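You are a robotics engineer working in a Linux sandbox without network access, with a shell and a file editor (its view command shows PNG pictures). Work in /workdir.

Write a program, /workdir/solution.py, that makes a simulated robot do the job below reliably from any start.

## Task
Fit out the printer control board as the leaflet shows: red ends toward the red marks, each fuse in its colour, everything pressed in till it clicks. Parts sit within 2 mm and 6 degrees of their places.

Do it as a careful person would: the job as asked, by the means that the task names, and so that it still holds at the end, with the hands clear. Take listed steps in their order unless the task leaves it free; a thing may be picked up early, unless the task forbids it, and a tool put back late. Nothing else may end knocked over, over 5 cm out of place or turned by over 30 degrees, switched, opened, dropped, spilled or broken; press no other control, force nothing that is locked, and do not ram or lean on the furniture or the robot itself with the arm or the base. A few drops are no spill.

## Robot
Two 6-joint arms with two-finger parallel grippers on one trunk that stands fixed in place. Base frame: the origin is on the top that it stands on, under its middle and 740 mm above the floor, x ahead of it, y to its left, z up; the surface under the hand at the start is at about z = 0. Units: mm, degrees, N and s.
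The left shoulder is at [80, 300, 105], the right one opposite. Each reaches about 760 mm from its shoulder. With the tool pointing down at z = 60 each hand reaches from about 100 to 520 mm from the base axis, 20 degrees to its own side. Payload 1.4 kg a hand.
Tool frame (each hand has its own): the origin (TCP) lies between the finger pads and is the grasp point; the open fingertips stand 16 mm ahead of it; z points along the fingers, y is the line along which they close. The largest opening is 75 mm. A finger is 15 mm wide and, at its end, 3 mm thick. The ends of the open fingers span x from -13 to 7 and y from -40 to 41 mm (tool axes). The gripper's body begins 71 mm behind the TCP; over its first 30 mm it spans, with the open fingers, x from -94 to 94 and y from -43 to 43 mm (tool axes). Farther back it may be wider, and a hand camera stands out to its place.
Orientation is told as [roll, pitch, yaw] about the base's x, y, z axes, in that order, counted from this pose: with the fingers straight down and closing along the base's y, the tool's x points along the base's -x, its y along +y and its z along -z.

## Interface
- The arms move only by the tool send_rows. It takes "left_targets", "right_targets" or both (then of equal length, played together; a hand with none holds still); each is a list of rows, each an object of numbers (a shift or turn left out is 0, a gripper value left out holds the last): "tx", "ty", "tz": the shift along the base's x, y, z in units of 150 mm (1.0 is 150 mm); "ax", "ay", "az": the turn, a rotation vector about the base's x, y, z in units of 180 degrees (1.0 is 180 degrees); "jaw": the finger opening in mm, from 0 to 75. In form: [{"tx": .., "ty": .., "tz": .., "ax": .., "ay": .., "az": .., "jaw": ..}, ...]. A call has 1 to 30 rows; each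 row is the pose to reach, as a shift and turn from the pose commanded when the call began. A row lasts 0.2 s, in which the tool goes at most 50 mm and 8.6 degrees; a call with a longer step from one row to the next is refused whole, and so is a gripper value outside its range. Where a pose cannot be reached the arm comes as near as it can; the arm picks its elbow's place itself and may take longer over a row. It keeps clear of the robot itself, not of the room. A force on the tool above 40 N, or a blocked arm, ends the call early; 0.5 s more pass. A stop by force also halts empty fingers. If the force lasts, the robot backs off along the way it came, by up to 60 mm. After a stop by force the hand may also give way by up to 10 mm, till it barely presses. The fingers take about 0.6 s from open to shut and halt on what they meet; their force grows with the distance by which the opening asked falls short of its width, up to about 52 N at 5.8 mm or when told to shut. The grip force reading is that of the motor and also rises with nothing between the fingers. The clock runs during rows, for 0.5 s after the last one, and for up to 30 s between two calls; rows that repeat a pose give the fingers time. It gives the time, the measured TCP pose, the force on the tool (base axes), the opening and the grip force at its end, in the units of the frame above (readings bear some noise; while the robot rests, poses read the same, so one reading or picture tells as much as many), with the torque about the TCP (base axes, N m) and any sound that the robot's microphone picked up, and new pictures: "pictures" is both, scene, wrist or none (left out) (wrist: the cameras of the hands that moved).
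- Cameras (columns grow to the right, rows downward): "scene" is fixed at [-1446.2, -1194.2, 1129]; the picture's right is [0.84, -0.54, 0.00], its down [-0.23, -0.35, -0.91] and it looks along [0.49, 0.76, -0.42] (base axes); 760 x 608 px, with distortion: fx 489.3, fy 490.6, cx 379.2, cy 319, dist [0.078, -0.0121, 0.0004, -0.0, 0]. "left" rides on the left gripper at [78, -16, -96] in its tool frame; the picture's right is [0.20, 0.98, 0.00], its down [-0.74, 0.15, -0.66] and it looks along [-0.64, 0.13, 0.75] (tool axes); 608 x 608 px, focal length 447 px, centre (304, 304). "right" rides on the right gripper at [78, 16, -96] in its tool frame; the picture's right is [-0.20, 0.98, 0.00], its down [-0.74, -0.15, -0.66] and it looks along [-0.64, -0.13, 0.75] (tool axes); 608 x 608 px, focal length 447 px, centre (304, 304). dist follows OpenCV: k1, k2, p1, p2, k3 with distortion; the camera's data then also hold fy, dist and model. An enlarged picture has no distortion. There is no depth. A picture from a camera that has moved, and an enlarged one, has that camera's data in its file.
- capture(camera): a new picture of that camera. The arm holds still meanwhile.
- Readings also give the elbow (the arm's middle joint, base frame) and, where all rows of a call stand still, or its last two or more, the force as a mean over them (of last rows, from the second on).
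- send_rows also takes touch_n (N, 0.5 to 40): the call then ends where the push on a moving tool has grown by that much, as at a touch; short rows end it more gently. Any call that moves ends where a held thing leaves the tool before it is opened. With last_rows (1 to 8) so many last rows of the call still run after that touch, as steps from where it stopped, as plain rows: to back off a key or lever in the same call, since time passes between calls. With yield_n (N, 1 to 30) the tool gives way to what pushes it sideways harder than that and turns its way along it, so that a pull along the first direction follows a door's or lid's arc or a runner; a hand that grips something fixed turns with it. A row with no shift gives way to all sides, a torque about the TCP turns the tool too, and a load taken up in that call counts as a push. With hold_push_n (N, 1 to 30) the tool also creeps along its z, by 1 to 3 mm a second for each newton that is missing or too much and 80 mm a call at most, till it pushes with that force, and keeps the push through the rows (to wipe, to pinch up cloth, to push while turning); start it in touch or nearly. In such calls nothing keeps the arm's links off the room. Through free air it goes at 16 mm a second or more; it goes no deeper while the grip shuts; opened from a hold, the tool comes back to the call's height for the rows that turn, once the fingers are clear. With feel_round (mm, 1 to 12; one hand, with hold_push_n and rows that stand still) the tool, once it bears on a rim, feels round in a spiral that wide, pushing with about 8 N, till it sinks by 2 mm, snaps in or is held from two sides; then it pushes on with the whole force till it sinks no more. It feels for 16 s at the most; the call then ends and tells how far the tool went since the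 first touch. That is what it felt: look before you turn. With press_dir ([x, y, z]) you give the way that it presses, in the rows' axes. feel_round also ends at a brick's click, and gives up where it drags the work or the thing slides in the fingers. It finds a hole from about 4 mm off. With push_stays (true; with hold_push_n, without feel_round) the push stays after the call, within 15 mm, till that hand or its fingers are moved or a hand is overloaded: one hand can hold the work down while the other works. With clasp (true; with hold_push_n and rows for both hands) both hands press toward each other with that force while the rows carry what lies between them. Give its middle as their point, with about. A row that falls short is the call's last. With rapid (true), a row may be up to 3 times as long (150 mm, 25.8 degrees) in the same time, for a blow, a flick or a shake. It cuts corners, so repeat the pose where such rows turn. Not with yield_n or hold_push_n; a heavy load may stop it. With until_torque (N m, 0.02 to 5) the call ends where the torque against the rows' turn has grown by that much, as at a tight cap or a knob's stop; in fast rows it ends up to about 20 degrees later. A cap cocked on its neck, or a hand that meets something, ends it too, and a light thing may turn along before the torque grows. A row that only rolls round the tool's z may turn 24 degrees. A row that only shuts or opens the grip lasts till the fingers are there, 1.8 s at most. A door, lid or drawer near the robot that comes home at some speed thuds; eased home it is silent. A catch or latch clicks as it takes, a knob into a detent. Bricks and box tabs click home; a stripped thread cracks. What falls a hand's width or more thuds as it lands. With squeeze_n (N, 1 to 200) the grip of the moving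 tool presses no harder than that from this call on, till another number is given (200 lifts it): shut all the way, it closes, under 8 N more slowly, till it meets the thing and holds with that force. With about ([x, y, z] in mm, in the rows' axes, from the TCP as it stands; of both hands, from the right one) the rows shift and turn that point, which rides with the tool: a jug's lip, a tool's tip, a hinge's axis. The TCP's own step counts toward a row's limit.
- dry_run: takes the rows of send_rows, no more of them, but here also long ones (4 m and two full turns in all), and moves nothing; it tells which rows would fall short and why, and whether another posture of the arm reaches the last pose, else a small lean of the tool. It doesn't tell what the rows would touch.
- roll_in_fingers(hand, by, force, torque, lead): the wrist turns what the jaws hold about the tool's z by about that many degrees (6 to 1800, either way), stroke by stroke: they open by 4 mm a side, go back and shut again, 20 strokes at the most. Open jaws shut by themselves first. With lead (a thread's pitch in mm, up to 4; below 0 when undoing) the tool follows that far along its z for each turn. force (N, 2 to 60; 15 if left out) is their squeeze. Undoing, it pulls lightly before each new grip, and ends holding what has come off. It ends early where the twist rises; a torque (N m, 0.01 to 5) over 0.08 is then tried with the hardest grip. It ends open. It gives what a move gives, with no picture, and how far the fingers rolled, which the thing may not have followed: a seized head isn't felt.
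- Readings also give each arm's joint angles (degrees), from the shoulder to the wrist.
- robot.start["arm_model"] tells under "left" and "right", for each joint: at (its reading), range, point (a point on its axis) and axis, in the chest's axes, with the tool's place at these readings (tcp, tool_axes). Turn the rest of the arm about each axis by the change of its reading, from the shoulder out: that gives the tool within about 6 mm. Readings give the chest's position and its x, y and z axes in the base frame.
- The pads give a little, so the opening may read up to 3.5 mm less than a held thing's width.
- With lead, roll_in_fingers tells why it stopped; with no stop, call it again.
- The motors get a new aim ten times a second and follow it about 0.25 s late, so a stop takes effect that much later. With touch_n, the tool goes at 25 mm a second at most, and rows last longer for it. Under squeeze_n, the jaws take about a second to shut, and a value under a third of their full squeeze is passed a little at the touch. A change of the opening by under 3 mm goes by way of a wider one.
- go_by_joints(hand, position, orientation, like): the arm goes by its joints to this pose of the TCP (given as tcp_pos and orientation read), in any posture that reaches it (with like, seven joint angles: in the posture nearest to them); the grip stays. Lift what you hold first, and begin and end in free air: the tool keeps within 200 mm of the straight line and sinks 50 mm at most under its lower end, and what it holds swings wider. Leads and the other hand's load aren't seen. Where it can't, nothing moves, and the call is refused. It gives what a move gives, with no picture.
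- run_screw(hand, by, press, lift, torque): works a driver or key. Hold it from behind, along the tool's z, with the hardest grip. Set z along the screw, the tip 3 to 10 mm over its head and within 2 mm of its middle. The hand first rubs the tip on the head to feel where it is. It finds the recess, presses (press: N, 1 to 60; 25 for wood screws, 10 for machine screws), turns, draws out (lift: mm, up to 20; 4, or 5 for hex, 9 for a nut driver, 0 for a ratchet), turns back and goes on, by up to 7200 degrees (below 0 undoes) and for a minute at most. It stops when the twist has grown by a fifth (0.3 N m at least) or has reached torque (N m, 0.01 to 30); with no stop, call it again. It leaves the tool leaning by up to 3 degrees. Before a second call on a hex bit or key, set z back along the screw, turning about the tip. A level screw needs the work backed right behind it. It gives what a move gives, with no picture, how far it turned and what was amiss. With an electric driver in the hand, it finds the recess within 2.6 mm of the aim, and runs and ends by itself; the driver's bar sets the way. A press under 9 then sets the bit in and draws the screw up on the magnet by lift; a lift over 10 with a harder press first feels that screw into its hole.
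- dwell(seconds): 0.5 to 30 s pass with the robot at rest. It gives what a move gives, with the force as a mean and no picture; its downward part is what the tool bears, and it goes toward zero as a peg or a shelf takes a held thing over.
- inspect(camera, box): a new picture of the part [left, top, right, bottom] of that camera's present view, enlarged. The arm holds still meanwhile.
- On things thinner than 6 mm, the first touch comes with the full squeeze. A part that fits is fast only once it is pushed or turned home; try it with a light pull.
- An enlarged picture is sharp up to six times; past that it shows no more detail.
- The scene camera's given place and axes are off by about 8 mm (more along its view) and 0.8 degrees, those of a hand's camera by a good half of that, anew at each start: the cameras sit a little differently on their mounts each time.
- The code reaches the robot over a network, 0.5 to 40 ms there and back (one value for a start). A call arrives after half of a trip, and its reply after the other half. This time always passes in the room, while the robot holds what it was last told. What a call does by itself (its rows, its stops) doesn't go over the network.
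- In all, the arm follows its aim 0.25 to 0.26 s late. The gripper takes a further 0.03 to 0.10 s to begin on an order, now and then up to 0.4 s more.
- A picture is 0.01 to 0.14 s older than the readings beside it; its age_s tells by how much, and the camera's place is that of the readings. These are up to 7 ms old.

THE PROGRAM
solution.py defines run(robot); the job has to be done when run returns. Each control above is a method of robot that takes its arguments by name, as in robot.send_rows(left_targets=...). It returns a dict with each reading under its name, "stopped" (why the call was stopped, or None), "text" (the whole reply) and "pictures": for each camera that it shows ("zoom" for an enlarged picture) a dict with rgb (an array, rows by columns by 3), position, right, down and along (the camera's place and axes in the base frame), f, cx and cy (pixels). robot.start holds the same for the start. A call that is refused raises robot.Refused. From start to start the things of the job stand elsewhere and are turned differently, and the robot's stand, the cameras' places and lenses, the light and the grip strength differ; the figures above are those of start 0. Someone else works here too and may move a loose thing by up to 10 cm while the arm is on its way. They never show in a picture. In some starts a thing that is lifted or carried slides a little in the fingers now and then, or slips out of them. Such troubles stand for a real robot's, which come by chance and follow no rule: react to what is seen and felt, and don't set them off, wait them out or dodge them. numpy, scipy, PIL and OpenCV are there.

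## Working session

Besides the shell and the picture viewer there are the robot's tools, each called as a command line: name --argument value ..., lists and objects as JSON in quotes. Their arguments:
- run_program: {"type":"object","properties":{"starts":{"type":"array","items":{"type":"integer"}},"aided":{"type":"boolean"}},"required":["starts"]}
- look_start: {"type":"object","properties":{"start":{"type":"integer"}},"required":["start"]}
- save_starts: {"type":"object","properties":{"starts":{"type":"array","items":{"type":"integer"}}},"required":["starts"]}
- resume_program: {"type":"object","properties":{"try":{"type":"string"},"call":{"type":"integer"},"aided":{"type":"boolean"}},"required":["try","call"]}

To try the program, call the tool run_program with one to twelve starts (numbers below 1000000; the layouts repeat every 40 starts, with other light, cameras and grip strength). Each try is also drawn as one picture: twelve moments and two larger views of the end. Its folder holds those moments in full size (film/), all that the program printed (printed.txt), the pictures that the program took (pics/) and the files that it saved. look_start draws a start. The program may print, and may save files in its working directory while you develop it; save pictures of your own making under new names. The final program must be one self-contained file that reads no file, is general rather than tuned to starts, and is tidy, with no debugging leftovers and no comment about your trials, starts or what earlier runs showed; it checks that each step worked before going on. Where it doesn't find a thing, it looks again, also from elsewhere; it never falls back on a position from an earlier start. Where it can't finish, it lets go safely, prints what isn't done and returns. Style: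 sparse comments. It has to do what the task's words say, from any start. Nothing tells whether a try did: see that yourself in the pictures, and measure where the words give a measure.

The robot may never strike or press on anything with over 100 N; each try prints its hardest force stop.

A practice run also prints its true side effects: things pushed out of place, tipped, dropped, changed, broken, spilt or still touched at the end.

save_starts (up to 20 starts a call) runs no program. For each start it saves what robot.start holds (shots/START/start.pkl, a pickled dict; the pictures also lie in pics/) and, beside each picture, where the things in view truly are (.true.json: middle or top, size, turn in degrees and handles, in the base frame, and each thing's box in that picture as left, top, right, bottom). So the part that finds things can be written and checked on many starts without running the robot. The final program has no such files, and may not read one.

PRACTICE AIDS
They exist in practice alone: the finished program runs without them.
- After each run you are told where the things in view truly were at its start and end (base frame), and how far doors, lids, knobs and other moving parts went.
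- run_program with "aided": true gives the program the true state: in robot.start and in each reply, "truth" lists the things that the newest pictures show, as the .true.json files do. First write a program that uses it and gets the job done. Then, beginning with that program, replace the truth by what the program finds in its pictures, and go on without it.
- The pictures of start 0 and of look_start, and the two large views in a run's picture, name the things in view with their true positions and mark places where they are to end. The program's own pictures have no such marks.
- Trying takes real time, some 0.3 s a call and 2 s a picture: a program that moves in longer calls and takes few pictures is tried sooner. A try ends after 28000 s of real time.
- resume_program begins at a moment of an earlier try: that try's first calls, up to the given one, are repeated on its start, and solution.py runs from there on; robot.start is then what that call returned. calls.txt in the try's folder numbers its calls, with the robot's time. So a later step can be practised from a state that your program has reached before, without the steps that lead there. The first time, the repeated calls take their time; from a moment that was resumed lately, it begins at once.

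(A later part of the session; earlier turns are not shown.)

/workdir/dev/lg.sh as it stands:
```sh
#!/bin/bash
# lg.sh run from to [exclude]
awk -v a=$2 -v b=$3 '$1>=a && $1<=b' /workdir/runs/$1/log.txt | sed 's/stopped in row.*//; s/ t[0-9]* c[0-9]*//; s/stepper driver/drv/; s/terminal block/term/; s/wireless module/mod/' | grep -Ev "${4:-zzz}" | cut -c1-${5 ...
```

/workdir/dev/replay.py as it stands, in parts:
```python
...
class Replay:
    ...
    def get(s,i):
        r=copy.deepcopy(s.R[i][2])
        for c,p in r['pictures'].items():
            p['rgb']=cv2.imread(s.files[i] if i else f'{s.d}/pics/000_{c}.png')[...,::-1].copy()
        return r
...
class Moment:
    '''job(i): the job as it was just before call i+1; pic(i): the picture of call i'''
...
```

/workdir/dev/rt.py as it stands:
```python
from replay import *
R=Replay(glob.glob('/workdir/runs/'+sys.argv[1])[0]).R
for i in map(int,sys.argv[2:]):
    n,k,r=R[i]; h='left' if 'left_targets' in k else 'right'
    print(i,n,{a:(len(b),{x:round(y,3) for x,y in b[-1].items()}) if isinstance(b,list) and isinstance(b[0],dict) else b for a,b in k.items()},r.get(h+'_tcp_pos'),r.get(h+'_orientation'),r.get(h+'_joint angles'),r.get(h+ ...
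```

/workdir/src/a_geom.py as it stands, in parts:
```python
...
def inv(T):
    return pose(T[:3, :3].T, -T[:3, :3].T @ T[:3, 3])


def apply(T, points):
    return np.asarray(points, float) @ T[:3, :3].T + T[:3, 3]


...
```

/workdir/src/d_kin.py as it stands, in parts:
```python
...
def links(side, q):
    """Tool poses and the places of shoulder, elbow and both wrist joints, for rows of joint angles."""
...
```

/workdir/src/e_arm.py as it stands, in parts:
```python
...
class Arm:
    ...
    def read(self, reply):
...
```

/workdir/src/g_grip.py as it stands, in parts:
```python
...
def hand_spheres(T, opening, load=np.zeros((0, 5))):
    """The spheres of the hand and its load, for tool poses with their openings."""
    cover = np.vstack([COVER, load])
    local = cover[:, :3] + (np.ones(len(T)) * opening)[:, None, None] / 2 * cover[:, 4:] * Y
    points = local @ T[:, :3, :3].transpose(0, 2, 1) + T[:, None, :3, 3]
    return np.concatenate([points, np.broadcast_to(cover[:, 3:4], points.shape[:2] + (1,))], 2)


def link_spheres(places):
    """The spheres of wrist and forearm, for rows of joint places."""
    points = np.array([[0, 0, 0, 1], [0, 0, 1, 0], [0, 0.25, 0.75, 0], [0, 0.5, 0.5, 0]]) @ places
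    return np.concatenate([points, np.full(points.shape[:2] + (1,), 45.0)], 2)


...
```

```bash
cd /workdir/dev && cat > an_drop.py <<'E'
from replay import *
for run in sorted(glob.glob('/workdir/runs/'+sys.argv[1])):
    R=Replay(run).R; out=[]
    for i,(n,k,r) in enumerate(R):
        if k.get('hold_push_n')==12:
            h='left' if 'left_targets' in k else 'right'
            z=[R[j][2][h+'_tcp_pos'][2] for j in (i-1,i,i+1,i+2)]; f=[R[j][2][h+'_ft_force'][2] for j in (i-1,i,i+1,i+2)]; w=[R[j][2][h+'_grip_width'] for j in (i,i+1,i+2)]
            print(run[-7:],i,'dz',np.round(np.diff(z),1),'f',f,'w',w,'r',round(np.hypot(R[i][2][h+'_tcp_pos'][0]-60,abs(R[i][2][h+'_tcp_pos'][1])-300) if (R[i][2][h+'_tcp_pos'][1]>0)==(h=='left') else np.hypot(R[i][2][h+'_tcp_pos'][0]-60,abs(R[i][2][h+'_tcp_pos'][1])+300)))
E
OMP_NUM_THREADS=1 python an_drop.py '035_start[47][46]'
```

```text
start44 249 dz [-0.5  0.5 10.7] f [-3.8, 8.7, -0.3, -3.2] w [9.2, 15.2, 15.2] r 194
start44 277 dz [-0.7  0.3 12.1] f [0.0, 12.2, 0.7, -2.9] w [9.5, 15.3, 15.3] r 226
start44 303 dz [-0.8  0.2 10.5] f [-0.1, 10.4, 2.3, -2.5] w [9.2, 15.2, 15.2] r 256
start44 328 dz [-0.8  0.3  9.2] f [2.2, 11.7, 2.3, -1.8] w [9.2, 15.1, 15.1] r 292
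start44 373 dz [-1.9 -3.5  9.5] f [1.5, 13.3, 5.5, -1.6] w [9.1, 15.8, 15.5] r 320
start44 418 dz [-1.8 -7.6  8.7] f [5.4, 13.7, 2.5, -2.3] w [3.8, 10.2, 10.2] r 551
start44 485 dz [-0.6  0.6  8.9] f [1.1, 11.4, 0.3, -2.5] w [4.2, 10.0, 10.0] r 181
start44 515 dz [-0.4  0.3  9.2] f [3.8, 13.5, 1.1, -2.2] w [11.8, 18.0, 18.0] r 252
start44 544 dz [-0.4  0.4  9.3] f [-0.2, 9.3, 1.4, -1.2] w [19.1, 25.1, 25.1] r 288
start44 606 dz [-0.2  0.   9.9] f [7.9, 6.7, 0.9, -3.6] w [25.9, 31.6, 31.6] r 326
start44 640 dz [-2.4  2.  11.4] f [-0.6, 10.1, 0.9, -2.5] w [43.5, 49.0, 49.0] r 256
start76 150 dz [-1.4 -5.2  6. ] f [-2.6, 14.6, 5.8, 1.2] w [9.2, 17.8, 28.5] r 437
start76 177 dz [-1.6 -3.8  8.5] f [-0.3, 13.7, 5.6, -0.3] w [9.2, 15.7, 15.2] r 436
start76 205 dz [-1.7 -4.1  9.2] f [-3.4, 7.5, 0.9, -2.6] w [8.9, 15.7, 15.0] r 441
start76 238 dz [-1.6 -0.1  7.4] f [-1.3, 12.8, 9.0, -2.4] w [17.0, 23.3, 23.4] r 448
start76 322 dz [-1.7 -4.4 11.1] f [0.1, 14.1, 2.1, -2.1] w [8.9, 15.4, 15.0] r 458
start76 375 dz [-0.6 -3.5 12.3] f [2.9, 10.1, -0.1, -1.7] w [4.1, 10.0, 10.0] r 377
start76 432 dz [-0.8 -3.1 11.5] f [2.2, 9.7, 2.8, -1.9] w [4.1, 10.1, 10.1] r 382
start76 459 dz [-1.4 -5.2 11.6] f [-2.8, 9.6, 1.4, -2.2] w [11.9, 17.9, 17.9] r 389
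start76 490 dz [-1.6 -5.3 10.6] f [-2.2, 12.7, 1.7, -0.5] w [12.2, 17.9, 17.9] r 472
start76 515 dz [-1.2 -0.7 10.7] f [4.9, 12.8, 9.2, -2.5] w [12.5, 18.8, 18.2] r 431
start76 552 dz [-1.9 -7.7 12.7] f [-5.3, 12.5, 0.7, -1.7] w [43.2, 49.5, 49.5] r 518
```

```bash
cd /workdir && dev/lg.sh 035_start49 528 660 'hold|board' 150
```

```text
531 confirm [ 0. 0.1 0.2 0.4 0.2 -0.2] 0.90
531 PICK mod [ 87.4 -453.2 7.4] right 22 13.20 0.86 [ 0.2 0.1 -1. ]
534 follow mod [ 0.5 1.2 1.6 0.8 -0.3 0.3] 0.63 0.68
536 follow mod [-1.2 0.1 -0.2 0. 0.1 0.2] 0.75 0.09
539 follow mod [ 0.2 0.7 0.6 -0.1 -0. -0. ] 0.29 -0.01
539 SETBACK the mod is no longer as it was (None None)
547 candidates (([ 87. -454.] {1}))
549 recognise [ 73.5 -455.8 10. ] None
551 recognise [ 76.3 -457.5 10. ] (mod 0.82)
551 identified [ 86.5 -451.7 7.6] (mod [ 0. -0. 1.] 122.22 0.82)
551 PICK mod [ 86.5 -451.7 7.6] right 20 13.20 2.05 [-0.2 -0.1 -1. ]
553 follow mod [ 1. 2.7 1.6 1.9 0.5 -0.3] 0.71 0.67
555 follow mod [-0.1 0.6 0. -0.1 0.1 -0.1] 0.91 0.06
558 follow mod [-0.2 0.1 0.1 -0. 0. -0. ] 0.04 -0.51
558 SETBACK the mod is no longer as it was (None None)
566 candidates (([ 83. -453.] {1}) ([ 156. -714.] {2}))
568 recognise [ 73.8 -459.2 10. ] (mod 0.69)
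570 recognise [ 79. -457.8 8. ] (mod 0.86)
570 identified [ 88.2 -452. 7.6] (mod [-0. 0. 1.] 120.67 0.86)
570 identified [ 155.7 -713.9 12. ] None
570 DRAG mod [ 88.2 -452. 7.6] right [ 0.2 0.2 -1. ] 31.10 [-22.6 -8.2 0. ]
572 follow mod [ 1.3 2.1 1.2 0.7 -1.2 0.6] 0.63 0.60
574 follow mod [-1.1 -0.2 -0.2 -0.1 -0.1 0.2] 0.78 0.39
576 down [0.5 0.2 1.1] None
580 dragged [-23.1 -6.9 -0.1] 31.80 [1.4 2.6 0.7]
582 candidates (([ 64. -461.] {1}))
584 recognise [ 49.5 -467.4 8.5] (mod 0.79)
584 identified [ 59.8 -461.1 8. ] (mod [ 0. -0. 1.] 118.73 0.79)
584 PICK mod [ 59.8 -461.1 8. ] right 22 13.20 0.57 [ 0.2 0.2 -1. ]
586 follow mod [-1.3 -3.3 -0.9 -0.5 0.3 0.4] 0.69 0.56
588 follow mod [-0.7 0.7 -0.5 -0.7 0. -0.1] 0.68 0.20
591 follow mod [-0.4 -1.3 -0.5 0. -0.2 -0.2] 0.69 0.26
591 down [ 2.3 -0.1 -4.6] 
591 SETBACK the fingers didn't get round the part (None 
595 PICK mod [ 64.4 -461.2 6.3] right 20 13.20 1.54 [-0.1 -0. -1. ]
597 follow mod [-0.3 1.8 1.2 -0.3 0.5 0. ] 0.61 0.76
599 follow mod [-0.6 0.5 0.8 -1.3 0.3 -0.1] 0.64 -0.04
602 follow mod [ 0.2 0.2 0.4 -0.1 0. -0. ] 0.19 -0.27
602 SETBACK the mod is no longer as it was (None 
610 candidates (([ 63. -463.] {1}))
612 recognise [ 55.9 -463.1 10. ] (mod 0.79)
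612 identified [ 65.7 -456.6 7.4] (mod [-0. 0. 1.] 119.05 0.79)
612 DRAG mod [ 65.7 -456.6 7.4] right [ 0.2 0.2 -1. ] 31.78 [-12. -20.8 0. ]
614 follow mod [-1.5 1.1 1.8 0.8 -0.4 0.2] 0.74 0.46
616 follow mod [-0.7 0.2 0.2 -0.1 0.1 0. ] 0.79 0.31
618 down [ 0. -0.9 1.3] None
622 dragged [-12.7 -23.1 0.5] 31.70 [0.6 3.5 0.1]
624 candidates (([ 54. -480.] {1}))
626 recognise [ 37.3 -489.6 9.4] (mod 0.79)
626 identified [ 46.9 -483.2 8.1] (mod [ 0. -0.1 1. ] 119.99 0.79)
626 PICK mod [ 46.9 -483.2 8.1] right 18 13.20 0.50 [ 0. 0.1 -1. ]
628 follow mod [-2.1 -1.7 -1.7 -1.3 0.2 0.3] 0.65 0.78
630 follow mod [-0.3 1.1 0.3 0. 0.2 -0.2] 0.68 0.13
633 follow mod [-0. -0.1 -0. 0. -0. -0. ] 0.03 -0.51
633 SETBACK the mod is no longer as it was (None None)
641 candidates (([ 49. -485.] {1}) ([ 58. -541.] {1}))
643 identified [ 48.6 -484.8 10. ] None
645 recognise [ 57.7 -543.4 12. ] (mod 0.74)
647 recognise [ 58.3 -541.2 8.2] (mod 0.83)
647 identified [ 70.2 -536.1 7.4] (mod [-0. 0. -1.] -74.54 0.83)
647 PICK mod [ 70.2 -536.1 7.4] right 54 22.60 1.00 [-0. 0. -1.]
650 follow mod [ 3.4 2.4 -2.8 -0.4 0.7 -0.2] 0.89 0.75
652 follow mod [ 0. 1.2 0.4 -0.1 0.1 0.2] 0.92 0.77
655 follow mod [ 0.2 -0.4 0.1 -0.1 0.2 0.1] 0.95 0.76
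655 down [0. 0.7 0.3] None
656 grasp mod 21.30 22.60 [-0.7 0.6 0.6 -0.4 -0.2 -0.1]
659 STEP pass right 6.00 1
```

```bash
cd /workdir && cat dev/mont.py; cd runs/035_start49; python /workdir/dev/mont.py /tmp/m.jpg 4 400 0 o0534_follow.jpg o0536_follow.jpg o0539_follow.jpg o0553_follow.jpg o0555_follow.jpg o0558_follow.jpg o0630_follow.jpg o0633_follow.jpg
```

```text
import sys, cv2, numpy as np
def mont(files,out,cols=3,size=None,flip=False):
    ims=[cv2.imread(f) if isinstance(f,str) else f for f in files]
    if size: ims=[cv2.resize(i,(size,int(size*i.shape[0]/i.shape[1])),interpolation=cv2.INTER_AREA) for i in ims]
    if flip: ims=[i[::-1,::-1].copy() for i in ims]
    h=max(i.shape[0] for i in ims); w=max(i.shape[1] for i in ims)
    rows=(len(ims)+cols-1)//cols
    M=np.zeros((rows*h,cols*w,3),np.uint8)
    for k,i in enumerate(ims):
        r,c=divmod(k,cols); M[r*h:r*h+i.shape[0],c*w:c*w+i.shape[1]]=i
        if isinstance(files[k],str): cv2.putText(M,files[k].split('/')[-1][:-4],(c*w+3,r*h+14),0,0.45,(0,255,255),1)
    cv2.imwrite(out,M)
if __name__=='__main__':
    a=sys.argv[1:]
    mont(a[4:],a[0],int(a[1]),int(a[2]),a[3]=='1')
```

View /tmp/m.jpg

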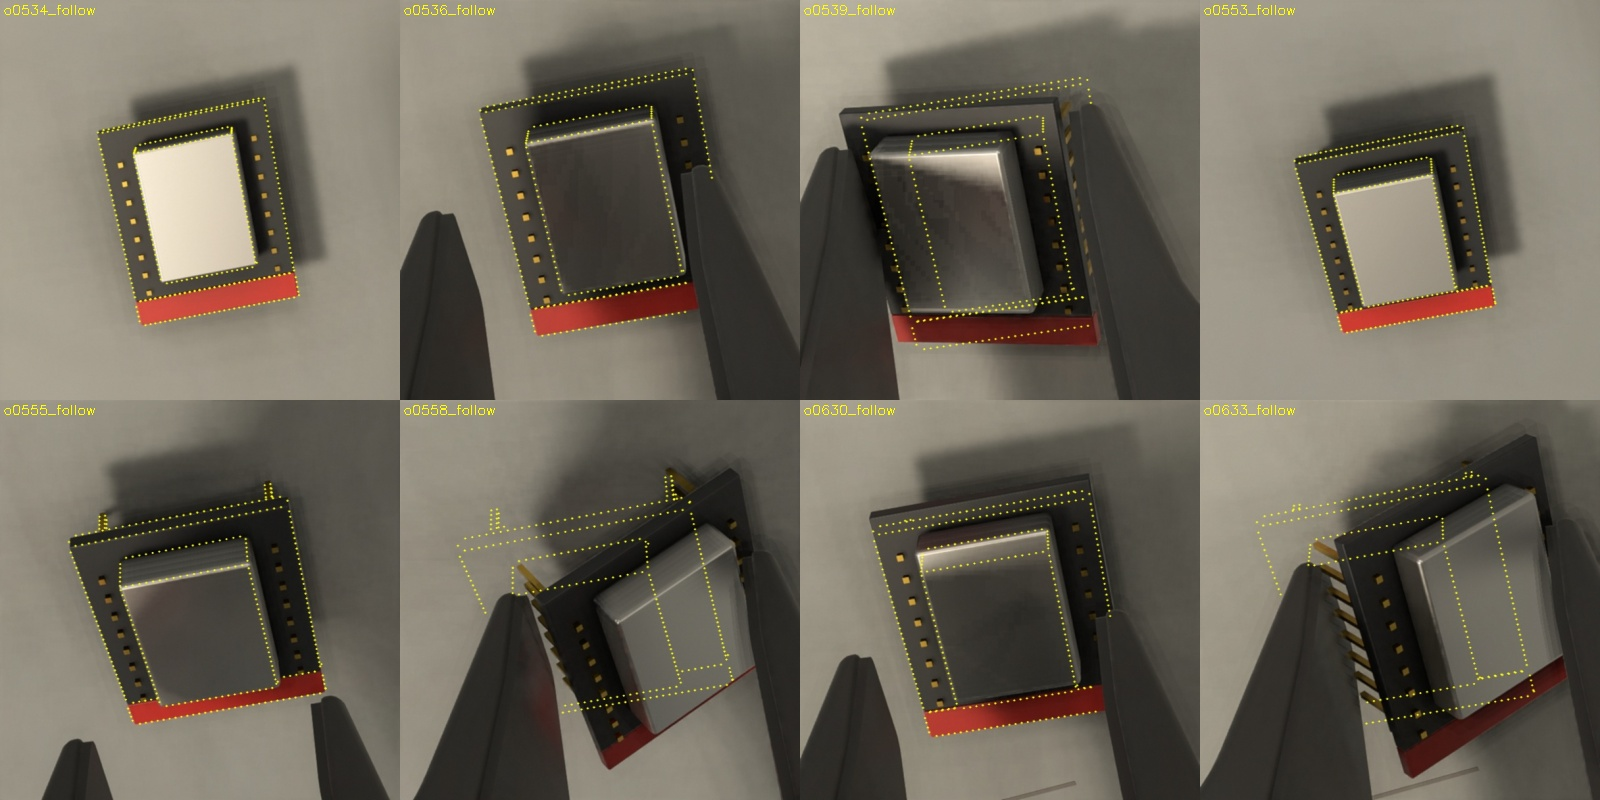

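```bash
cd /workdir && dev/lg.sh 035_start54 172 245 'hold|board' 130; dev/lg.sh 035_start54 362 470 'hold|board|candid' 130
```

```text
175 aim [-0.3 -0.2 -0.2 -0. 0. 0.1]
176 pushed  [-0.3 -0.4 5.1] [-3. 3.1 -0.6]
177 ! (heard: snap) 
177 felt click [ 0.3 0.6 -1.1] [ 4.2 -2.8 5.2]
178 home [ 0.5 0.5 -2.1] [ 5.8 -0.9 13. ]
182 confirm [ 0. -0. 0.1 -0.3 -0.2 -0.6] 0.64
182 PICK drv [285.6 457.1 7.8] left 142 20.60 4.20 [-0. 0.4 -0.9]
184 follow drv [-0.6 0.9 1.1 0. -0.2 0. ] 0.55 0.10
184 SETBACK the drv is no longer as it was (None None)
190 candidates (([286. 457.] {2}))
193 tray [ 0. 3.1 0. 0. 0. -0.4] 0.86
193 recognise [287.7 463.1 10. ] (drv 0.58)
196 tray [-7.1 0.5 -0. 0. 0. 0.3] 0.80
196 recognise [285.4 459.6 7.8] (drv 0.78)
196 identified [285.7 455.3 7.9] (drv [ 1. -0. -0.] 56.95 0.78)
196 PICK drv [285.7 455.3 7.9] left 104 18.40 0.80 [-0. -0. -1.]
198 follow drv [-1.2 0.1 3.1 0.6 -0.1 -0.4] 0.62 0.42
200 follow drv [-0.7 0.2 0. -0.1 0. -0. ] 0.60 0.33
204 follow drv [-0.4 0.8 -0.5 -0.1 0.1 0.1] 0.59 0.27
204 down [-0.7 0.2 -0.6] None
205 grasp drv 17.30 18.40 [-0.6 0.4 -0.4 0.4 -0.1 -0.1]
209 STEP put left 13.03 [291. -80.1 7.7]
214 put 1.46 
217 PICK drv [281.1 -79.1 9.3] left 117 18.40 1.74 [ 0.7 0. -0.7]
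219 follow drv [ 1.6 -0.9 -0.3 0.3 -9.8 0.4] 0.98 0.67
221 follow drv [-0.2 0.6 -0.6 -0. -0.4 -0. ] 0.94 0.63
224 follow drv [ 0. -0.6 0.2 -0. -0.3 -0. ] 0.86 0.59
224 down [-7.2 -0.3 -4.9] 
224 SETBACK the fingers didn't get round the part (
228 PICK drv [281.8 -80. 10.8] left 119 20.60 0.50 [ 0.2 -0. -1. ]
230 follow drv [-2.5 1.1 1.2 -0.4 -0.5 0.2] 0.97 0.68
232 follow drv [ 0.3 0.4 -1.9 0.2 -0.1 0. ] 0.97 0.69
236 follow drv [-0. -0.8 1.2 -0. 0.2 -0.2] 0.97 0.72
236 down [-2.1 -0.8 -0.1] None
238 grasp drv 19.60 20.60 [ 0.6 0.7 1.4 -0.2 0. -0.2]
241 STEP pass left 7.02 6
242 way (0 5 8 1) (0 0 21.11)
245 follow drv [-3. 2.3 1.9 -0.2 -0.3 -0.4] 0.76 0.33
364 PICK drv [442. 99.5 6.4] right 100 18.40 2.06 [ 0. 0.7 -0.7]
367 follow drv [-0.8 0.7 4.9 0.4 11.5 -0.1] 0.95 0.66
369 follow drv [-1. -0.4 0.6 -0.1 0.6 -0.1] 0.96 0.64
373 follow drv [-0.3 -0.7 0. -0.1 0.1 0.1] 0.82 0.59
373 down [-9. -2.6 -5. ] 
373 SETBACK the fingers didn't get round the part (None 
377 PICK drv [441.7 93.7 8.3] left 220 20.60 1.08 [ 0. -0.4 -0.9]
380 follow drv [ 3.2 -1.8 -1.6 0.4 0.1 -0.3] 0.96 0.63
382 follow drv [ 0.6 -0.6 0.2 0.1 -0.1 0.1] 0.97 0.65
387 follow drv [ 0.5 1. -1.8 -0. -0.1 -0. ] 0.96 0.68
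387 down [1.3 0.6 0.1] None
388 grasp drv 19.90 20.60 [2.5 0.8 1. 0.1 0.2 0.3]
391 STEP pass left 7.52 2
395 follow drv [-1.9 3.8 4.9 -0. -0.9 -0.2] 0.75 0.31
397 follow drv [-1.6 -1.7 -1.4 -0. -0. 0. ] 0.75 0.30
402 grasp drv 9.20 10.30 [-0.1 -0.4 0.4 0.2 -0.1 0.3]
406 STEP seat right 0.06 [66. 22. 42.1]
416 aim [-0.9 -1.1 -0.7 0.3 -0.3 -0. ]
417 pushed  [0.5 0.6 4.9] [-0.8 -1.4 -0.2]
418 ! (heard: snap) 
418 felt click [ 1. -0.4 -0.4] [-2. -3. 0.5]
419 home [ 0.9 -0.8 -1.7] [-0.5 -1.8 10.8]
423 confirm [-0.1 -0.3 0.5 0.6 -0.3 0.8] 0.79
423 DRAG blue fuse [ 214.7 -131.5 7.9] right [-0. -0.2 -1. ] 30.20 [ 4.2 23.6 0. ]
425 follow blue fuse [-3. -0.2 -1.1 0.4 0.7 1.1] 0.49 0.76
427 follow blue fuse [ 1.2 -0.1 -2.1 0.3 0.7 0.3] 0.36 0.58
427 SETBACK the blue fuse is no longer as it was (None None)
440 tray [ 1.8 -0.1 -0. -0. 0. -0.6] 0.76
440 recognise [ 219.7 -129.1 10. ] (blue fuse 0.84)
440 identified [ 213.2 -132.8 2.8] (blue fuse [-1. -0.1 0.1] -13.81 0.84)
440 DRAG blue fuse [ 213.2 -132.8 2.8] left [ 0. 0. -1.] 0.00 [ 4.2 23.6 0. ]
442 follow blue fuse [-1.9 1.4 3.7 1. -0.6 1.2] 0.75 0.87
444 follow blue fuse [ 1.2 0.4 -1.1 0.2 0.5 0.2] 0.91 0.82
446 down [ 0.6 -0.1 -4.4] 
446 SETBACK the fingers didn't get down to the blue fuse (
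450 DRAG blue fuse [ 214.8 -130. 3.5] left [ 0. 0. -1.] 0.00 [ 4.2 23.6 0. ]
452 follow blue fuse [ 0.6 -0.4 0.6 0.5 -0. 0.7] 0.73 0.87
454 follow blue fuse [-1.1 0.1 0.3 -0.1 0.3 0.4] 0.85 0.83
456 down [ 0.8 0.1 -3.5] 
457 dragged [ 2.8 14. 2. ] 0.00 [ 2.2 -6.3 7. ]
462 tray [0.1 0.5 0. 0. 0. 0.1] 0.78
462 recognise [ 218.4 -117.1 4.1] (blue fuse 0.79)
462 identified [ 215.8 -118.2 2.4] (blue fuse [-1. 0. 0.] 53.84 0.79)
462 PICK blue fuse [ 215.8 -118.2 2.4] left 200 19.10 0.97 [-0.2 -0.1 -1. ]
464 follow blue fuse [-1.6 -0.2 -3.3 0.6 -1. -1.6] 0.83 0.83
466 follow blue fuse [-0.6 -0.3 0.2 -0. -0.5 -0.2] 0.92 0.76
470 follow blue fuse [ 0.1 0.2 0.4 0.1 -0.2 0. ] 0.90 0.76
470 down [-0.5 1.9 -1.6] 
```

```bash
cd /workdir/runs; python /workdir/dev/mont.py /tmp/m.jpg 4 400 0 035_start54/o0184_follow.jpg 035_start54/o0204_follow.jpg 035_start54/o0221_follow.jpg 035_start54/o0224_follow.jpg 035_start54/o0373_follow.jpg 035_start54/o0427_follow.jpg 035_start54/o0514_follow.jpg 035_start49/o0254_follow.jpg 035_start49/o0267_follow.jpg 035_start49/o0453_follow.jpg 035_start76/o0244_follow.jpg 035_start76/o0328_follow.jpg; cd ..; dev/lg.sh 035_start49 246 270 'hold|board' 110;  dev/lg.sh 035_start49 410 456 'hold' 110; dev/lg.sh 035_start54 506 516 'hold|board' 110
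```

```text
248 follow drv [ 3. -7.7 3.1 -0.9 -8.6 1.5] 0.96 0.72
250 follow drv [ 0.4 2.3 -0.4 0.4 -2.4 -0.6] 0.92 0.52
254 follow drv [ 0.1 -1.4 0.5 0.2 -0.7 -0.1] 0.75 0.49
254 down [-7. 0.4 -4. ] 
254 SETBACK the fingers didn't get round the part (None 
258 PICK drv [444.7 75.3 8.5] right 123 20.60 0.63 [ 0. 0.4 -0.9]
260 follow drv [-1.3 0.5 0.8 0.2 -0.5 0.1] 0.98 0.70
262 follow drv [ 0. 2. -1.4 0.2 0.1 -0.1] 0.97 0.69
267 follow drv [ 0.8 -1.6 0.6 -0. -0.1 -0.1] 0.95 0.67
267 down [-3.7 -1.7 -2.4] None
267 SETBACK the fingers didn't get round the part (None None)
412 aim [ 0.2 -0.3 1.2 0.1 -0.2 -0.2]
413 pushed  [ 1.6 -0.7 7. ] [-3.3 6.1 -1.6]
414 felt  [-1.6 -5.8 5.4] [ 3.3 -2.9 9.4]
417 board [-1.2 0.3 -2.6 -0.3 0.3 -0.3] 0.34
417 SETBACK the board is no longer where it was (None None)
423 board [-0.2 2.3 -0.3 0.4 0. -0.1] 0.93
424 STEP seat left 3.89 [-78. -27. 41.6]
428 board [ 0.5 -3.1 1.6 0.2 0.3 0.2] 0.88
431 board [ 0.4 -0. 0.8 -0.1 0.2 -0. ] 0.89
434 aim [-0.2 -0. -0.1 -0.1 -0.1 0.1]
435 pushed  [ 1.3 -0.3 7.2] [-2. 4.8 -1.3]
436 felt  [ 0.3 -5.8 5.4] [ 1. -1.1 9.7]
439 board [-2.9 2. -1.3 0.3 -0. -0.3] 0.94
443 aim [ 1.7 0.6 0.3 -0.1 0.5 0.2]
444 pushed  [-1.5 1.2 6.8] [-3.2 6.2 -2.2]
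445 ! (heard: snap) 
445 felt click [-0.5 2.3 1.1] [-0.6 -0.2 2.7]
446 home [-0.6 2.7 -0.4] [-1.8 -0.5 12. ]
450 board [ 0.7 -0.8 1.3 -0.2 -0.1 -0. ] 0.91
450 confirm [ 0.2 -0.1 -0. 0.9 -0.3 -0.8] 0.53
450 PICK term [ 225.8 -184.6 11.7] right 18 20.30 0.30 [-0. -0. -1.]
453 follow term [ 0. 0. 0. -0. 0. 0.] 0.00 -0.78
453 SETBACK the term is no longer as it was (None None)
455 board [-0.8 0.8 0. 0.3 -0. -0.4] 0.92
507 follow red fuse [ 1.6 0.6 -1.5 0.2 -2.7 -1. ] 0.95 0.82
509 follow red fuse [-1.4 1.1 -1.4 0. -0.6 -0.3] 0.94 0.80
514 follow red fuse [ 1.1 -0.9 1.4 0.1 -0. 0.2] 0.92 0.79
514 down [-2.6 0.4 -8.5] 
514 SETBACK the fingers didn't get round the part (
```

View /tmp/m.jpg

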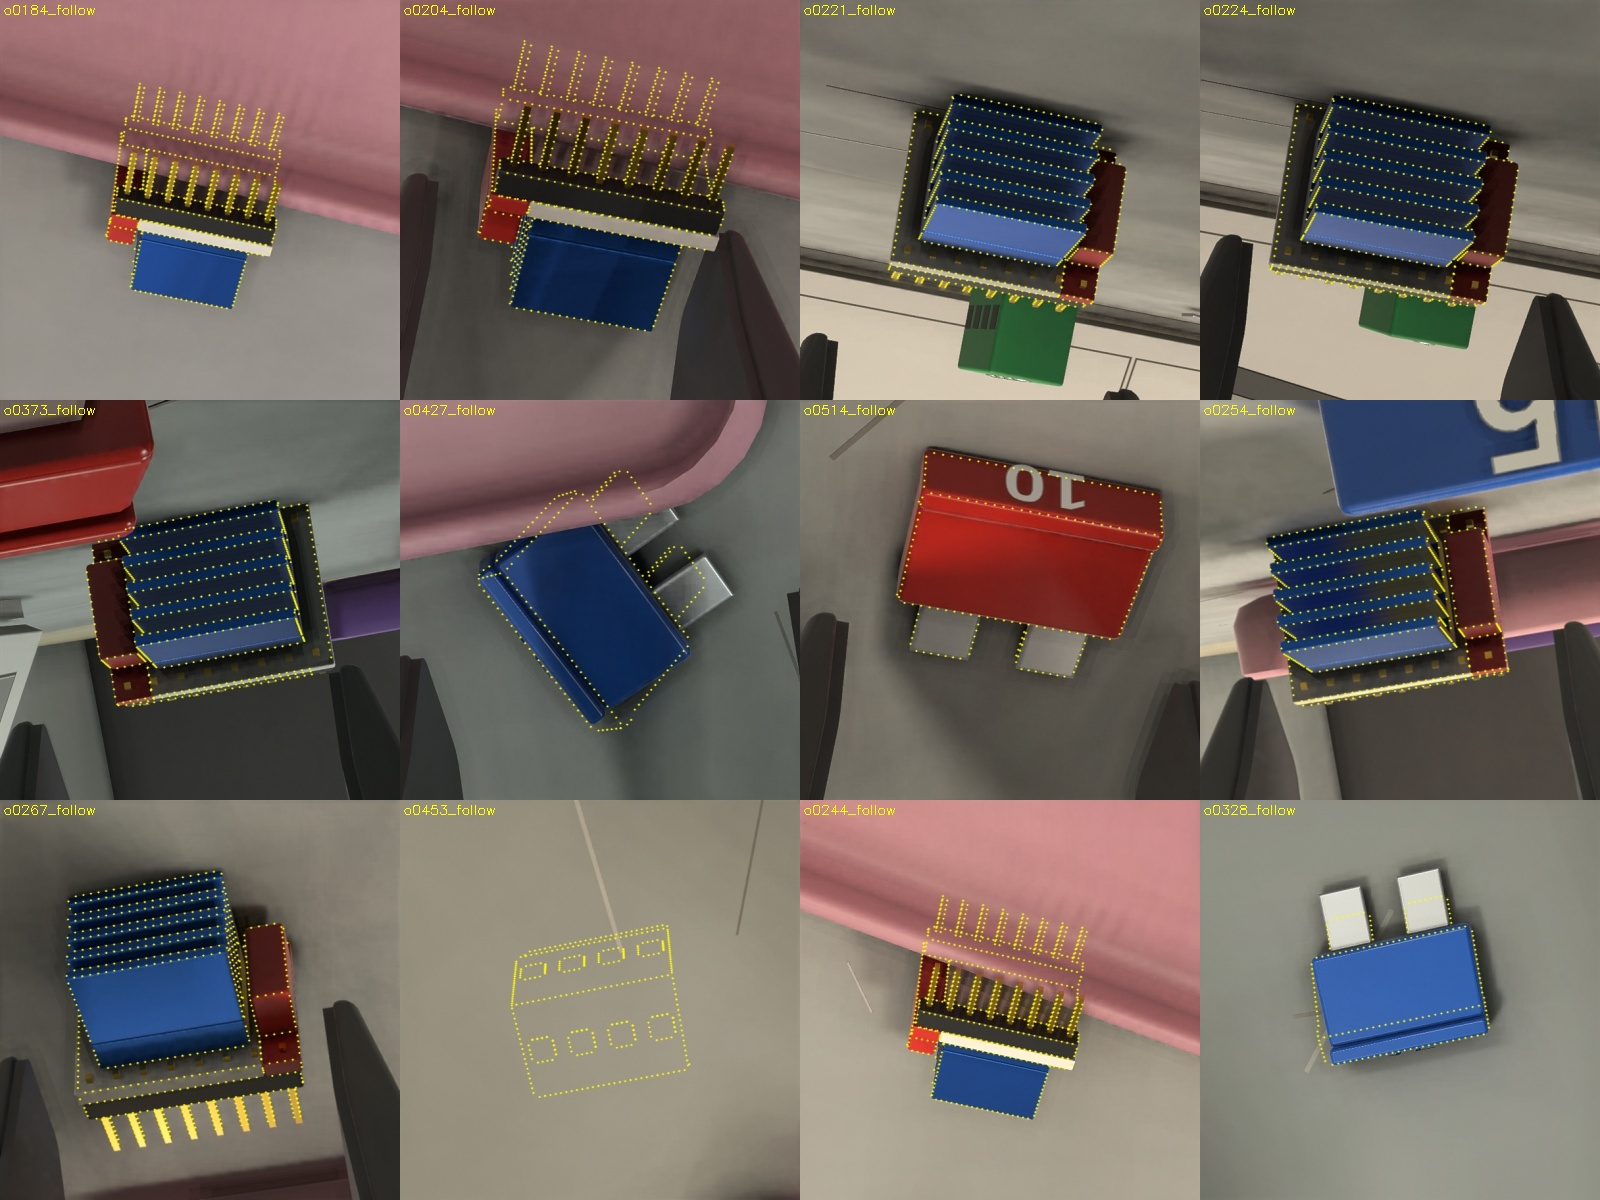

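```bash
cd /workdir/dev; cat > an_stop.py <<'E'
from replay import *
import replay
for a in sys.argv[1:]:
    run,i=a.split(':'); i=int(i); M=Moment(run); R=M.R.R
    n,k,r=R[i]; h='left' if 'left_targets' in k else 'right'
    job=M.job(i); arm=[x for x in job.arms if x.name==h][0]; arm.read(r)
    T,pl=links(arm.side,arm.angles[None]+arm.offsets); sp=np.hstack([hand_spheres(T,arm.opening),link_spheres(pl)])[0]
    low=sp[:,2]-sp[:,3]; loc=apply(inv(T[0]),sp[:,:3]); o=np.argsort(low)
    big=[j for j in o if sp[j,3]>10][0]
    print(a,'lowest',low[o[0]].round(1),loc[o[0]].round(),'big',low[big].round(1),loc[big].round(),'zaxis',T[0][:3,2].round(2),'x',T[0][:3,0].round(2),'q',arm.angles.round())
    print('   z',[R[j][2][h+'_tcp_pos'][2] for j in range(i-3,i+1)],'f',[R[j][2][h+'_ft_force'] for j in range(i-3,i+1)],len(k[h+'_targets']),round(k[h+'_targets'][-1]['tz']*150,1),(r['stopped'] or '')[:20])
E
OMP_NUM_THREADS=1 python an_stop.py 035_start54:223 035_start54:372 035_start49:253 035_start49:266 035_start54:513 035_start76:279;  OMP_NUM_THREADS=1 python rt.py 035_start49 414 436 445 | cut -c1-800
```

```text
035_start54:223 lowest -9.7 [  82.   14. -104.] big -9.7 [  82.   14. -104.] zaxis [ 0.84 -0.   -0.55] x [-0.55 -0.   -0.84] q [ 78.  26. 104.  30. 146.  69.]
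414 send_rows {'left_targets': (5, {'tx': 0.0, 'ty': 0.0, 'tz': 0.0, 'ax': 0.0, 'ay': 0.0, 'az': 0.0}), 'hold_push_n': 20, 'press_dir': [0, 0, -1], 'feel_round': 5} [299.3, -132.6, 81.4] [2.2, -29.0, -24.4] [64.8, 39.0, 0.0, 63.2, 56.3, 110.0, 37.1] [3.3, -2.9, 9.4] | the left tool went since the first touch: [1.0, -3.1, -0.3] / head pan, tilt: [-12.3, 51.7]
436 send_rows {'left_targets': (5, {'tx': 0.0, 'ty': 0.0, 'tz': 0.0, 'ax': 0.0, 'ay': 0.0, 'az': 0.0}), 'hold_push_n': 20, 'press_dir': [0, 0, -1], 'feel_round': 5} [301.4, -132.5, 81.5] [0.5, -31.7, -23.8] [64.7, 35.7, 0.0, 69.4, 50.2, 110.5, 36.5] [1.0, -1.1, 9.7] | the left tool went since the first touch: [2.8, -3.4, 0.4] / head pan, tilt: [-12.3, 51.7]
445 send_rows {'left_targets': (5, {'tx': 0.0, 'ty': 0.0, 'tz': 0.0, 'ax': 0.0, 'ay': 0.0, 'az': 0.0}), 'hold_push_n': 20, 'press_dir': [0, 0, -1], 'feel_round': 5} [297.0, -126.3, 76.0] [0.4, -29.6, -24.4] [64.3, 35.4, 0.0, 70.7, 50.6, 108.8, 36.1] [-0.6, -0.2, 2.7] | the left tool went since the first touch: [-0.3, 0.1, -4.7] / head pan, tilt: [-12.3, 51.7] / heard: snap / stopped in row 5 (left hand): it sank and bears again, or is held from two sides; the commanded pose is now the measured oneTraceback (most recent call last):
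  File "/workdir/dev/an_stop.py", line 11, in <module>
    print('   z',[R[j][2][h+'_tcp_pos'][2] for j in range(i-3,i+1)],'f',[R[j][2][h+'_ft_force'] for j in range(i-3,i+1)],len(k[h+'_targets']),round(k[h+'_targets'][-1]['tz']*150,1),(r['stopped'] or '')[:20])
                  ~~~~~~~^^^^^^^^^^^^^^
KeyError: 'left_tcp_pos'
```

```bash
cd /workdir/dev; sed -i "s/\[R\[j\]\[2\]\[h+'_tcp_pos'\]\[2\] for j in range(i-3,i+1)\]/[R[j][2][h+'_tcp_pos'][2] for j in range(i-3,i+1) if h+'_tcp_pos' in R[j][2]]/; s/\[R\[j\]\[2\]\[h+'_ft_force'\] for j in range(i-3,i+1)\]/[R[j][2][h+'_ft_force'] for j in range(i-3,i+1) if h+'_tcp_pos' in R[j][2]]/" an_stop.py; OMP_NUM_THREADS=1 python an_stop.py 035_start49:266 035_start54:513 035_start76:279; cd ..; dev/lg.sh 035_start76 222 290 'candid' 110; dev/lg.sh 035_start76 515 556 'candid' 110; dev/lg.sh 035_start44 548 590 'candid' 110
```

```text
035_start49:266 lowest 9.5 [ 4. 16. 16.] big 58.8 [  82.   14. -104.] zaxis [ 0.02  0.41 -0.91] x [ 0.01 -0.91 -0.41] q [ 42.  57.  43.  62.  72. -47.]
   z [37.6, 33.9, 36.5, 27.9] f [[-3.9, -4.0, 0.0], [3.9, 4.3, 0.3], [6.8, 5.8, 1.2], [3.4, 3.7, 1.4]] 3 -11.0 
035_start54:513 lowest 8.9 [  4. -15.  16.] big 89.3 [  82.  -14. -104.] zaxis [-0.03 -0.13 -0.99] x [ 0.24  0.96 -0.14] q [ 42.  56.  44.  77.  85. -60.]
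   z [35.1, 30.8, 32.5, 26.9] f [[-5.0, 4.5, -1.7], [7.4, -5.7, 2.3], [-0.2, -0.5, -1.7], [-5.7, 5.1, -1.3]] 4 -18.9 stopped in row 4 (le
223 hold drv 17.00 [-0.1 -0. 0.1 -0.1 -0.1 -0.2] 0.91
224 board [ 3.1 -0.8 -0.2 0.3 -0.7 -0.4] 0.93
227 hold drv 17.00 [-0.1 0. 0.1 0.1 0. 0. ] 0.73
227 board [ 0.7 -0.1 0.1 -0. -0.2 0.1] 0.94
230 aim [ 0.2 0.4 0.5 -0. -0.1 -0.2]
231 pushed  [-0.7 -0.8 6.2] [-3.5 3. -2. ]
232 ! () 
232 felt  [-2.3 -4.3 -3.3] [-0.6 1.1 3.8]
235 hold drv 17.00 [ 0.1 -0.1 -0.1 0.3 -0. -0.1] 0.90
235 board [-0. 0.2 0.4 -0. 0.2 -0.3] 0.95
236 aim [-0.5 -0.3 -0.3 -0.2 -0.2 0.1]
237 ! (heard: snap) 
237 pushed click [-0.1 0. -0.8] [-5.6 2.4 -1.3]
238 home [-0.3 -0. -2.4] [ 2.9 0.8 12.8]
242 board [-2.3 -0.1 -0.6 -0.6 -0.1 0.1] 0.97
242 confirm [ 0.1 -0. 0.3 -1. 0.4 0.1] 0.62
242 PICK drv [414.3 498.1 7.8] left 142 20.60 1.81 [-0. 0.4 -0.9]
244 follow drv [ 1.5 0.6 1. -0.3 0.3 -0.1] 0.59 0.14
244 SETBACK the drv is no longer as it was (None None)
246 board [-0.3 1.4 0.4 0.2 -0.2 0.2] 0.84
252 identified [184.1 703.1 12. ] None
255 tray [-5.7 -0.3 -0. 0. 0. -0. ] 0.84
255 recognise [414.1 502.6 10. ] (drv 0.80)
255 identified [415.6 497.9 7.8] (drv [ 1. -0. 0.] -51.26 0.80)
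255 PICK drv [415.6 497.9 7.8] left 104 18.40 0.80 [-0. 0. -1.]
257 follow drv [ 0.9 -0.7 -0.6 0.2 -0.5 -0.1] 0.64 0.49
259 follow drv [-0.3 0.6 0.5 -0.1 -0.2 -0.1] 0.64 0.39
263 follow drv [ 0.1 -0.5 0.8 0.1 -0.1 -0.1] 0.63 0.31
263 down [0.9 1. 2.4] None
265 grasp drv 17.10 18.40 [ 0.3 0.1 1.1 -0. -0.2 0. ]
269 hold drv 17.10 [-0.3 0. -0.1 0.4 0.5 -0.4] 0.96
269 STEP put left 11.87 [269.6 5.4 7.7]
272 hold drv 17.10 [-0. -0. -0. 0.1 -0.1 -0.2] 0.98
274 put 1.46 
277 PICK drv [260.4 0.2 9.2] left 117 18.40 1.74 [ 0.6 0.4 -0.7]
279 follow drv [ 0.7 1.4 0.3 3.3 -7.7 -0.4] 0.97 0.68
279 SETBACK the hand met something on its way down (None None)
281 board [ 0.2 -0.4 -0.5 -0.3 -0.7 -0.2] 0.88
281 PICK drv [259.5 1.2 9.9] left 119 20.60 0.50 [ 0.1 0.1 -1. ]
283 follow drv [-2.6 -0.7 -0.5 -0.4 -2.9 0.3] 0.97 0.64
285 follow drv [ 0.8 -0.7 0.8 0. -0.2 -0. ] 0.92 0.70
288 follow drv [-0.2 0.1 -0.7 0.3 0.1 -0.1] 0.97 0.70
288 down [-0.3 -0.2 1.9] None
515 home [-0.2 -0.7 -3.4] [-0.8 4.2 12.8]
519 board [ 0.3 -0.1 -0.4 0. -0.2 0.1] 0.77
519 confirm [ 0.1 0.4 -1. -0.5 -0. -0.3] 0.86
519 PICK fan bridge [ 434.3 -258. 29.4] right 9 44 0.26 [ 0.3 0.1 -0.9]
521 follow fan bridge [-0.2 7. -5.6 1.5 -1.6 1.3] 0.97 0.74
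523 follow fan bridge [ 0.6 1.3 -0.7 0.4 0.1 0.3] 0.93 0.71
526 follow fan bridge [-0.2 -0.6 0.3 0.2 0. 0. ] 0.89 0.80
526 down [-0.5 0.7 1. ] None
527 grasp fan bridge 43.20 44 [-0.7 0.2 1.5 0.2 -0.2 -0.2]
531 hold fan bridge 43.20 [ 0.2 0.2 -0.1 0.5 -0. -0.4] 0.86
531 STEP seat right 0.26 [ 0. 22. 39.6]
533 hold fan bridge 43.20 [ 0. -0. 0.1 0.1 -0. -0. ] 0.84
534 board [ 6. 0.6 -1.4 0.4 1. -0.8] 0.21
534 SETBACK the board is no longer where it was (None None)
538 board [-0.3 0.9 -3.1 -0.1 -0. -0.4] 0.84
539 hold fan bridge 43.20 [-0.5 0. 0.1 -0.2 0.1 0.1] 0.78
539 STEP seat right 3.60 [ 0. 22. 39.6]
542 hold fan bridge 43.20 [ 0.4 -0.1 -0.1 0.3 -0.1 -0.1] 0.85
543 board [-4.5 0.3 2.3 -0.3 0. 0.6] 0.82
546 hold fan bridge 43.20 [ 0. 0. -0.1 -0.1 -0. 0. ] 0.83
546 board [ 0.2 -1.9 -0.2 0.2 -0.1 0.1] 0.45
550 aim [ 2.1 0. 1.8 -0. 0.3 0.3]
551 ! (heard: snap) 
551 pushed click [-2. -1.2 -2.1] [-4. -5.2 -5.3]
552 home [-2.5 -1.4 -4.1] [ 2.4 2. 12.5]
556 board [ 2.9 -0.1 -1.2 -0.2 -0. -0.1] 0.89
556 confirm [ 0.5 -0.1 -0.3 0.1 -0.2 0.1] 0.95
548 board [-1. 1.5 0.2 -0. 0.1 0.3] 0.94
548 confirm [-0. 0.1 0.1 0.2 0. 0.4] 0.82
548 PICK mod [182.5 -81.7 12.4] right 108 22.60 2.00 [-0.3 0.1 -0.9]
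551 follow mod [ 1. -0.3 0.3 -1.4 1.4 1. ] 0.68 0.44
553 follow mod [-0.2 -0.3 0.5 -0.2 0.2 0.3] 0.65 0.46
559 follow mod [ 0.3 0.9 -0.6 -0.1 0.1 0. ] 0.67 0.52
559 down [0.4 1.1 0.4] None
560 grasp mod 21.50 22.60 [ 0.6 0.9 0.8 -0.2 0.1 0.3]
563 hold mod 21.50 [ 1.1 -0.2 -3.2 0.3 -6.3 0.9] 0.93
563 STEP pass right 8.14 9
566 hold mod 21.50 [ 0.7 0.2 -0.9 0.1 -0.7 0. ] 0.93
567 follow mod [ 4.9 6.2 6.3 0.1 0.1 -0.4] 0.23 0.07
569 SETBACK the other hand didn't get the mod (None None)
573 board [ 1. 0.2 -0.3 -0.2 0.3 0. ] 0.93
574 hold mod 21.50 [ 0. 0.1 0.1 -0.3 -0.2 -0.1] 0.81
574 STEP pass right 12.99 13
578 hold mod 21.50 [ 0.3 0. -0.3 0.4 0.2 -0. ] 0.89
579 follow mod [-1.7 6.4 1.5 0.6 0.5 1. ] 0.65 0.16
582 follow mod [-0.5 0.5 -0.2 0. 0.2 0.1] 0.64 0.01
589 grasp mod 25.90 27.00 [ 0.9 -0.5 -0.2 0.3 0.1 -0.1]Traceback (most recent call last):
  File "/workdir/dev/an_stop.py", line 6, in <module>
    job=M.job(i); arm=[x for x in job.arms if x.name==h][0]; arm.read(r)
                                                             ~~~~~~~~^^^
  File "<string>", line 560, in read
KeyError: 'right_orientation'
```

```bash
cd /workdir/runs/035_start49; ls o04[0-4]*| tr '\n' ' '; /workdir/dev/lg.sh 035_start49 398 446 'candid' 110;  python /workdir/dev/mont.py /tmp/m.jpg 3 500 0 o0409_hold.jpg o0409_board.jpg o0417_board.jpg o0431_board.jpg o0439_hold.jpg o0439_board.jpg
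```

```text
o0402_hold.jpg o0404_hold.jpg o0405_board.jpg o0408_board.jpg o0408_hold.jpg o0417_board.jpg o0417_hold.jpg o0423_board.jpg o0424_hold.jpg o0427_hold.jpg o0428_board.jpg o0431_board.jpg o0431_hold.jpg o0439_board.jpg o0439_hold.jpg 398 grasp red fuse 4.20 5.00 [-0.5 -0.3 0.5 0. -0.1 -0.2]
402 hold red fuse 4.20 [ 0.3 -0.1 0.5 -0.3 2.2 -0.1] 0.72
402 STEP seat left 0.26 [-78. -27. 41.6]
404 hold red fuse 4.20 [-0. -0. -0.7 -0. -2.8 -0. ] 0.86
405 board [ 2. -1.6 1.1 0.4 0.4 0.5] 0.87
408 hold red fuse 4.20 [-0.3 0. 0. 0.1 0.1 0.1] 0.56
408 board [ 0.4 -0.1 0.8 -0. -0.2 0. ] 0.91
412 aim [ 0.2 -0.3 1.2 0.1 -0.2 -0.2]
413 pushed  [ 1.6 -0.7 7. ] [-3.3 6.1 -1.6]
414 felt  [-1.6 -5.8 5.4] [ 3.3 -2.9 9.4]
417 hold red fuse 4.20 [-0.3 -0.1 0.4 0. -0.3 -0.2] 0.39
417 board [-1.2 0.3 -2.6 -0.3 0.3 -0.3] 0.34
417 SETBACK the board is no longer where it was (None None)
423 board [-0.2 2.3 -0.3 0.4 0. -0.1] 0.93
424 hold red fuse 4.20 [-0.2 -0.1 0.4 0.3 -2.3 -0.4] 0.81
424 STEP seat left 3.89 [-78. -27. 41.6]
427 hold red fuse 4.20 [-0.4 0. 0.4 -0.1 -0.6 0.1] 0.74
428 board [ 0.5 -3.1 1.6 0.2 0.3 0.2] 0.88
431 hold red fuse 4.20 [-0.2 0. 0.3 -0.1 -0.6 0.1] 0.71
431 board [ 0.4 -0. 0.8 -0.1 0.2 -0. ] 0.89
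434 aim [-0.2 -0. -0.1 -0.1 -0.1 0.1]
435 pushed  [ 1.3 -0.3 7.2] [-2. 4.8 -1.3]
436 felt  [ 0.3 -5.8 5.4] [ 1. -1.1 9.7]
439 hold red fuse 4.20 [-0.2 0. 0.3 0.1 0. 0. ] 0.54
439 board [-2.9 2. -1.3 0.3 -0. -0.3] 0.94
443 aim [ 1.7 0.6 0.3 -0.1 0.5 0.2]
444 pushed  [-1.5 1.2 6.8] [-3.2 6.2 -2.2]
445 ! (heard: snap) 
445 felt click [-0.5 2.3 1.1] [-0.6 -0.2 2.7]
446 home [-0.6 2.7 -0.4] [-1.8 -0.5 12. ][ WARN:0@0.011] global loadsave.cpp:275 findDecoder imread_('o0409_hold.jpg'): can't open/read file: check file path/integrity
[ WARN:0@0.011] global loadsave.cpp:275 findDecoder imread_('o0409_board.jpg'): can't open/read file: check file path/integrity
Traceback (most recent call last):
  File "/workdir/dev/mont.py", line 15, in <module>
    mont(a[4:],a[0],int(a[1]),int(a[2]),a[3]=='1')
    ~~~~^^^^^^^^^^^^^^^^^^^^^^^^^^^^^^^^^^^^^^^^^^
  File "/workdir/dev/mont.py", line 4, in mont
    if size: ims=[cv2.resize(i,(size,int(size*i.shape[0]/i.shape[1])),interpolation=cv2.INTER_AREA) for i in ims]
                                              ^^^^^^^
AttributeError: 'NoneType' object has no attribute 'shape'
```

```bash
cd /workdir/runs/035_start49; python /workdir/dev/mont.py /tmp/m.jpg 3 500 0 o0408_hold.jpg o0408_board.jpg o0417_board.jpg o0431_hold.jpg o0431_board.jpg o0439_board.jpg
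```

```text
(no output)
```

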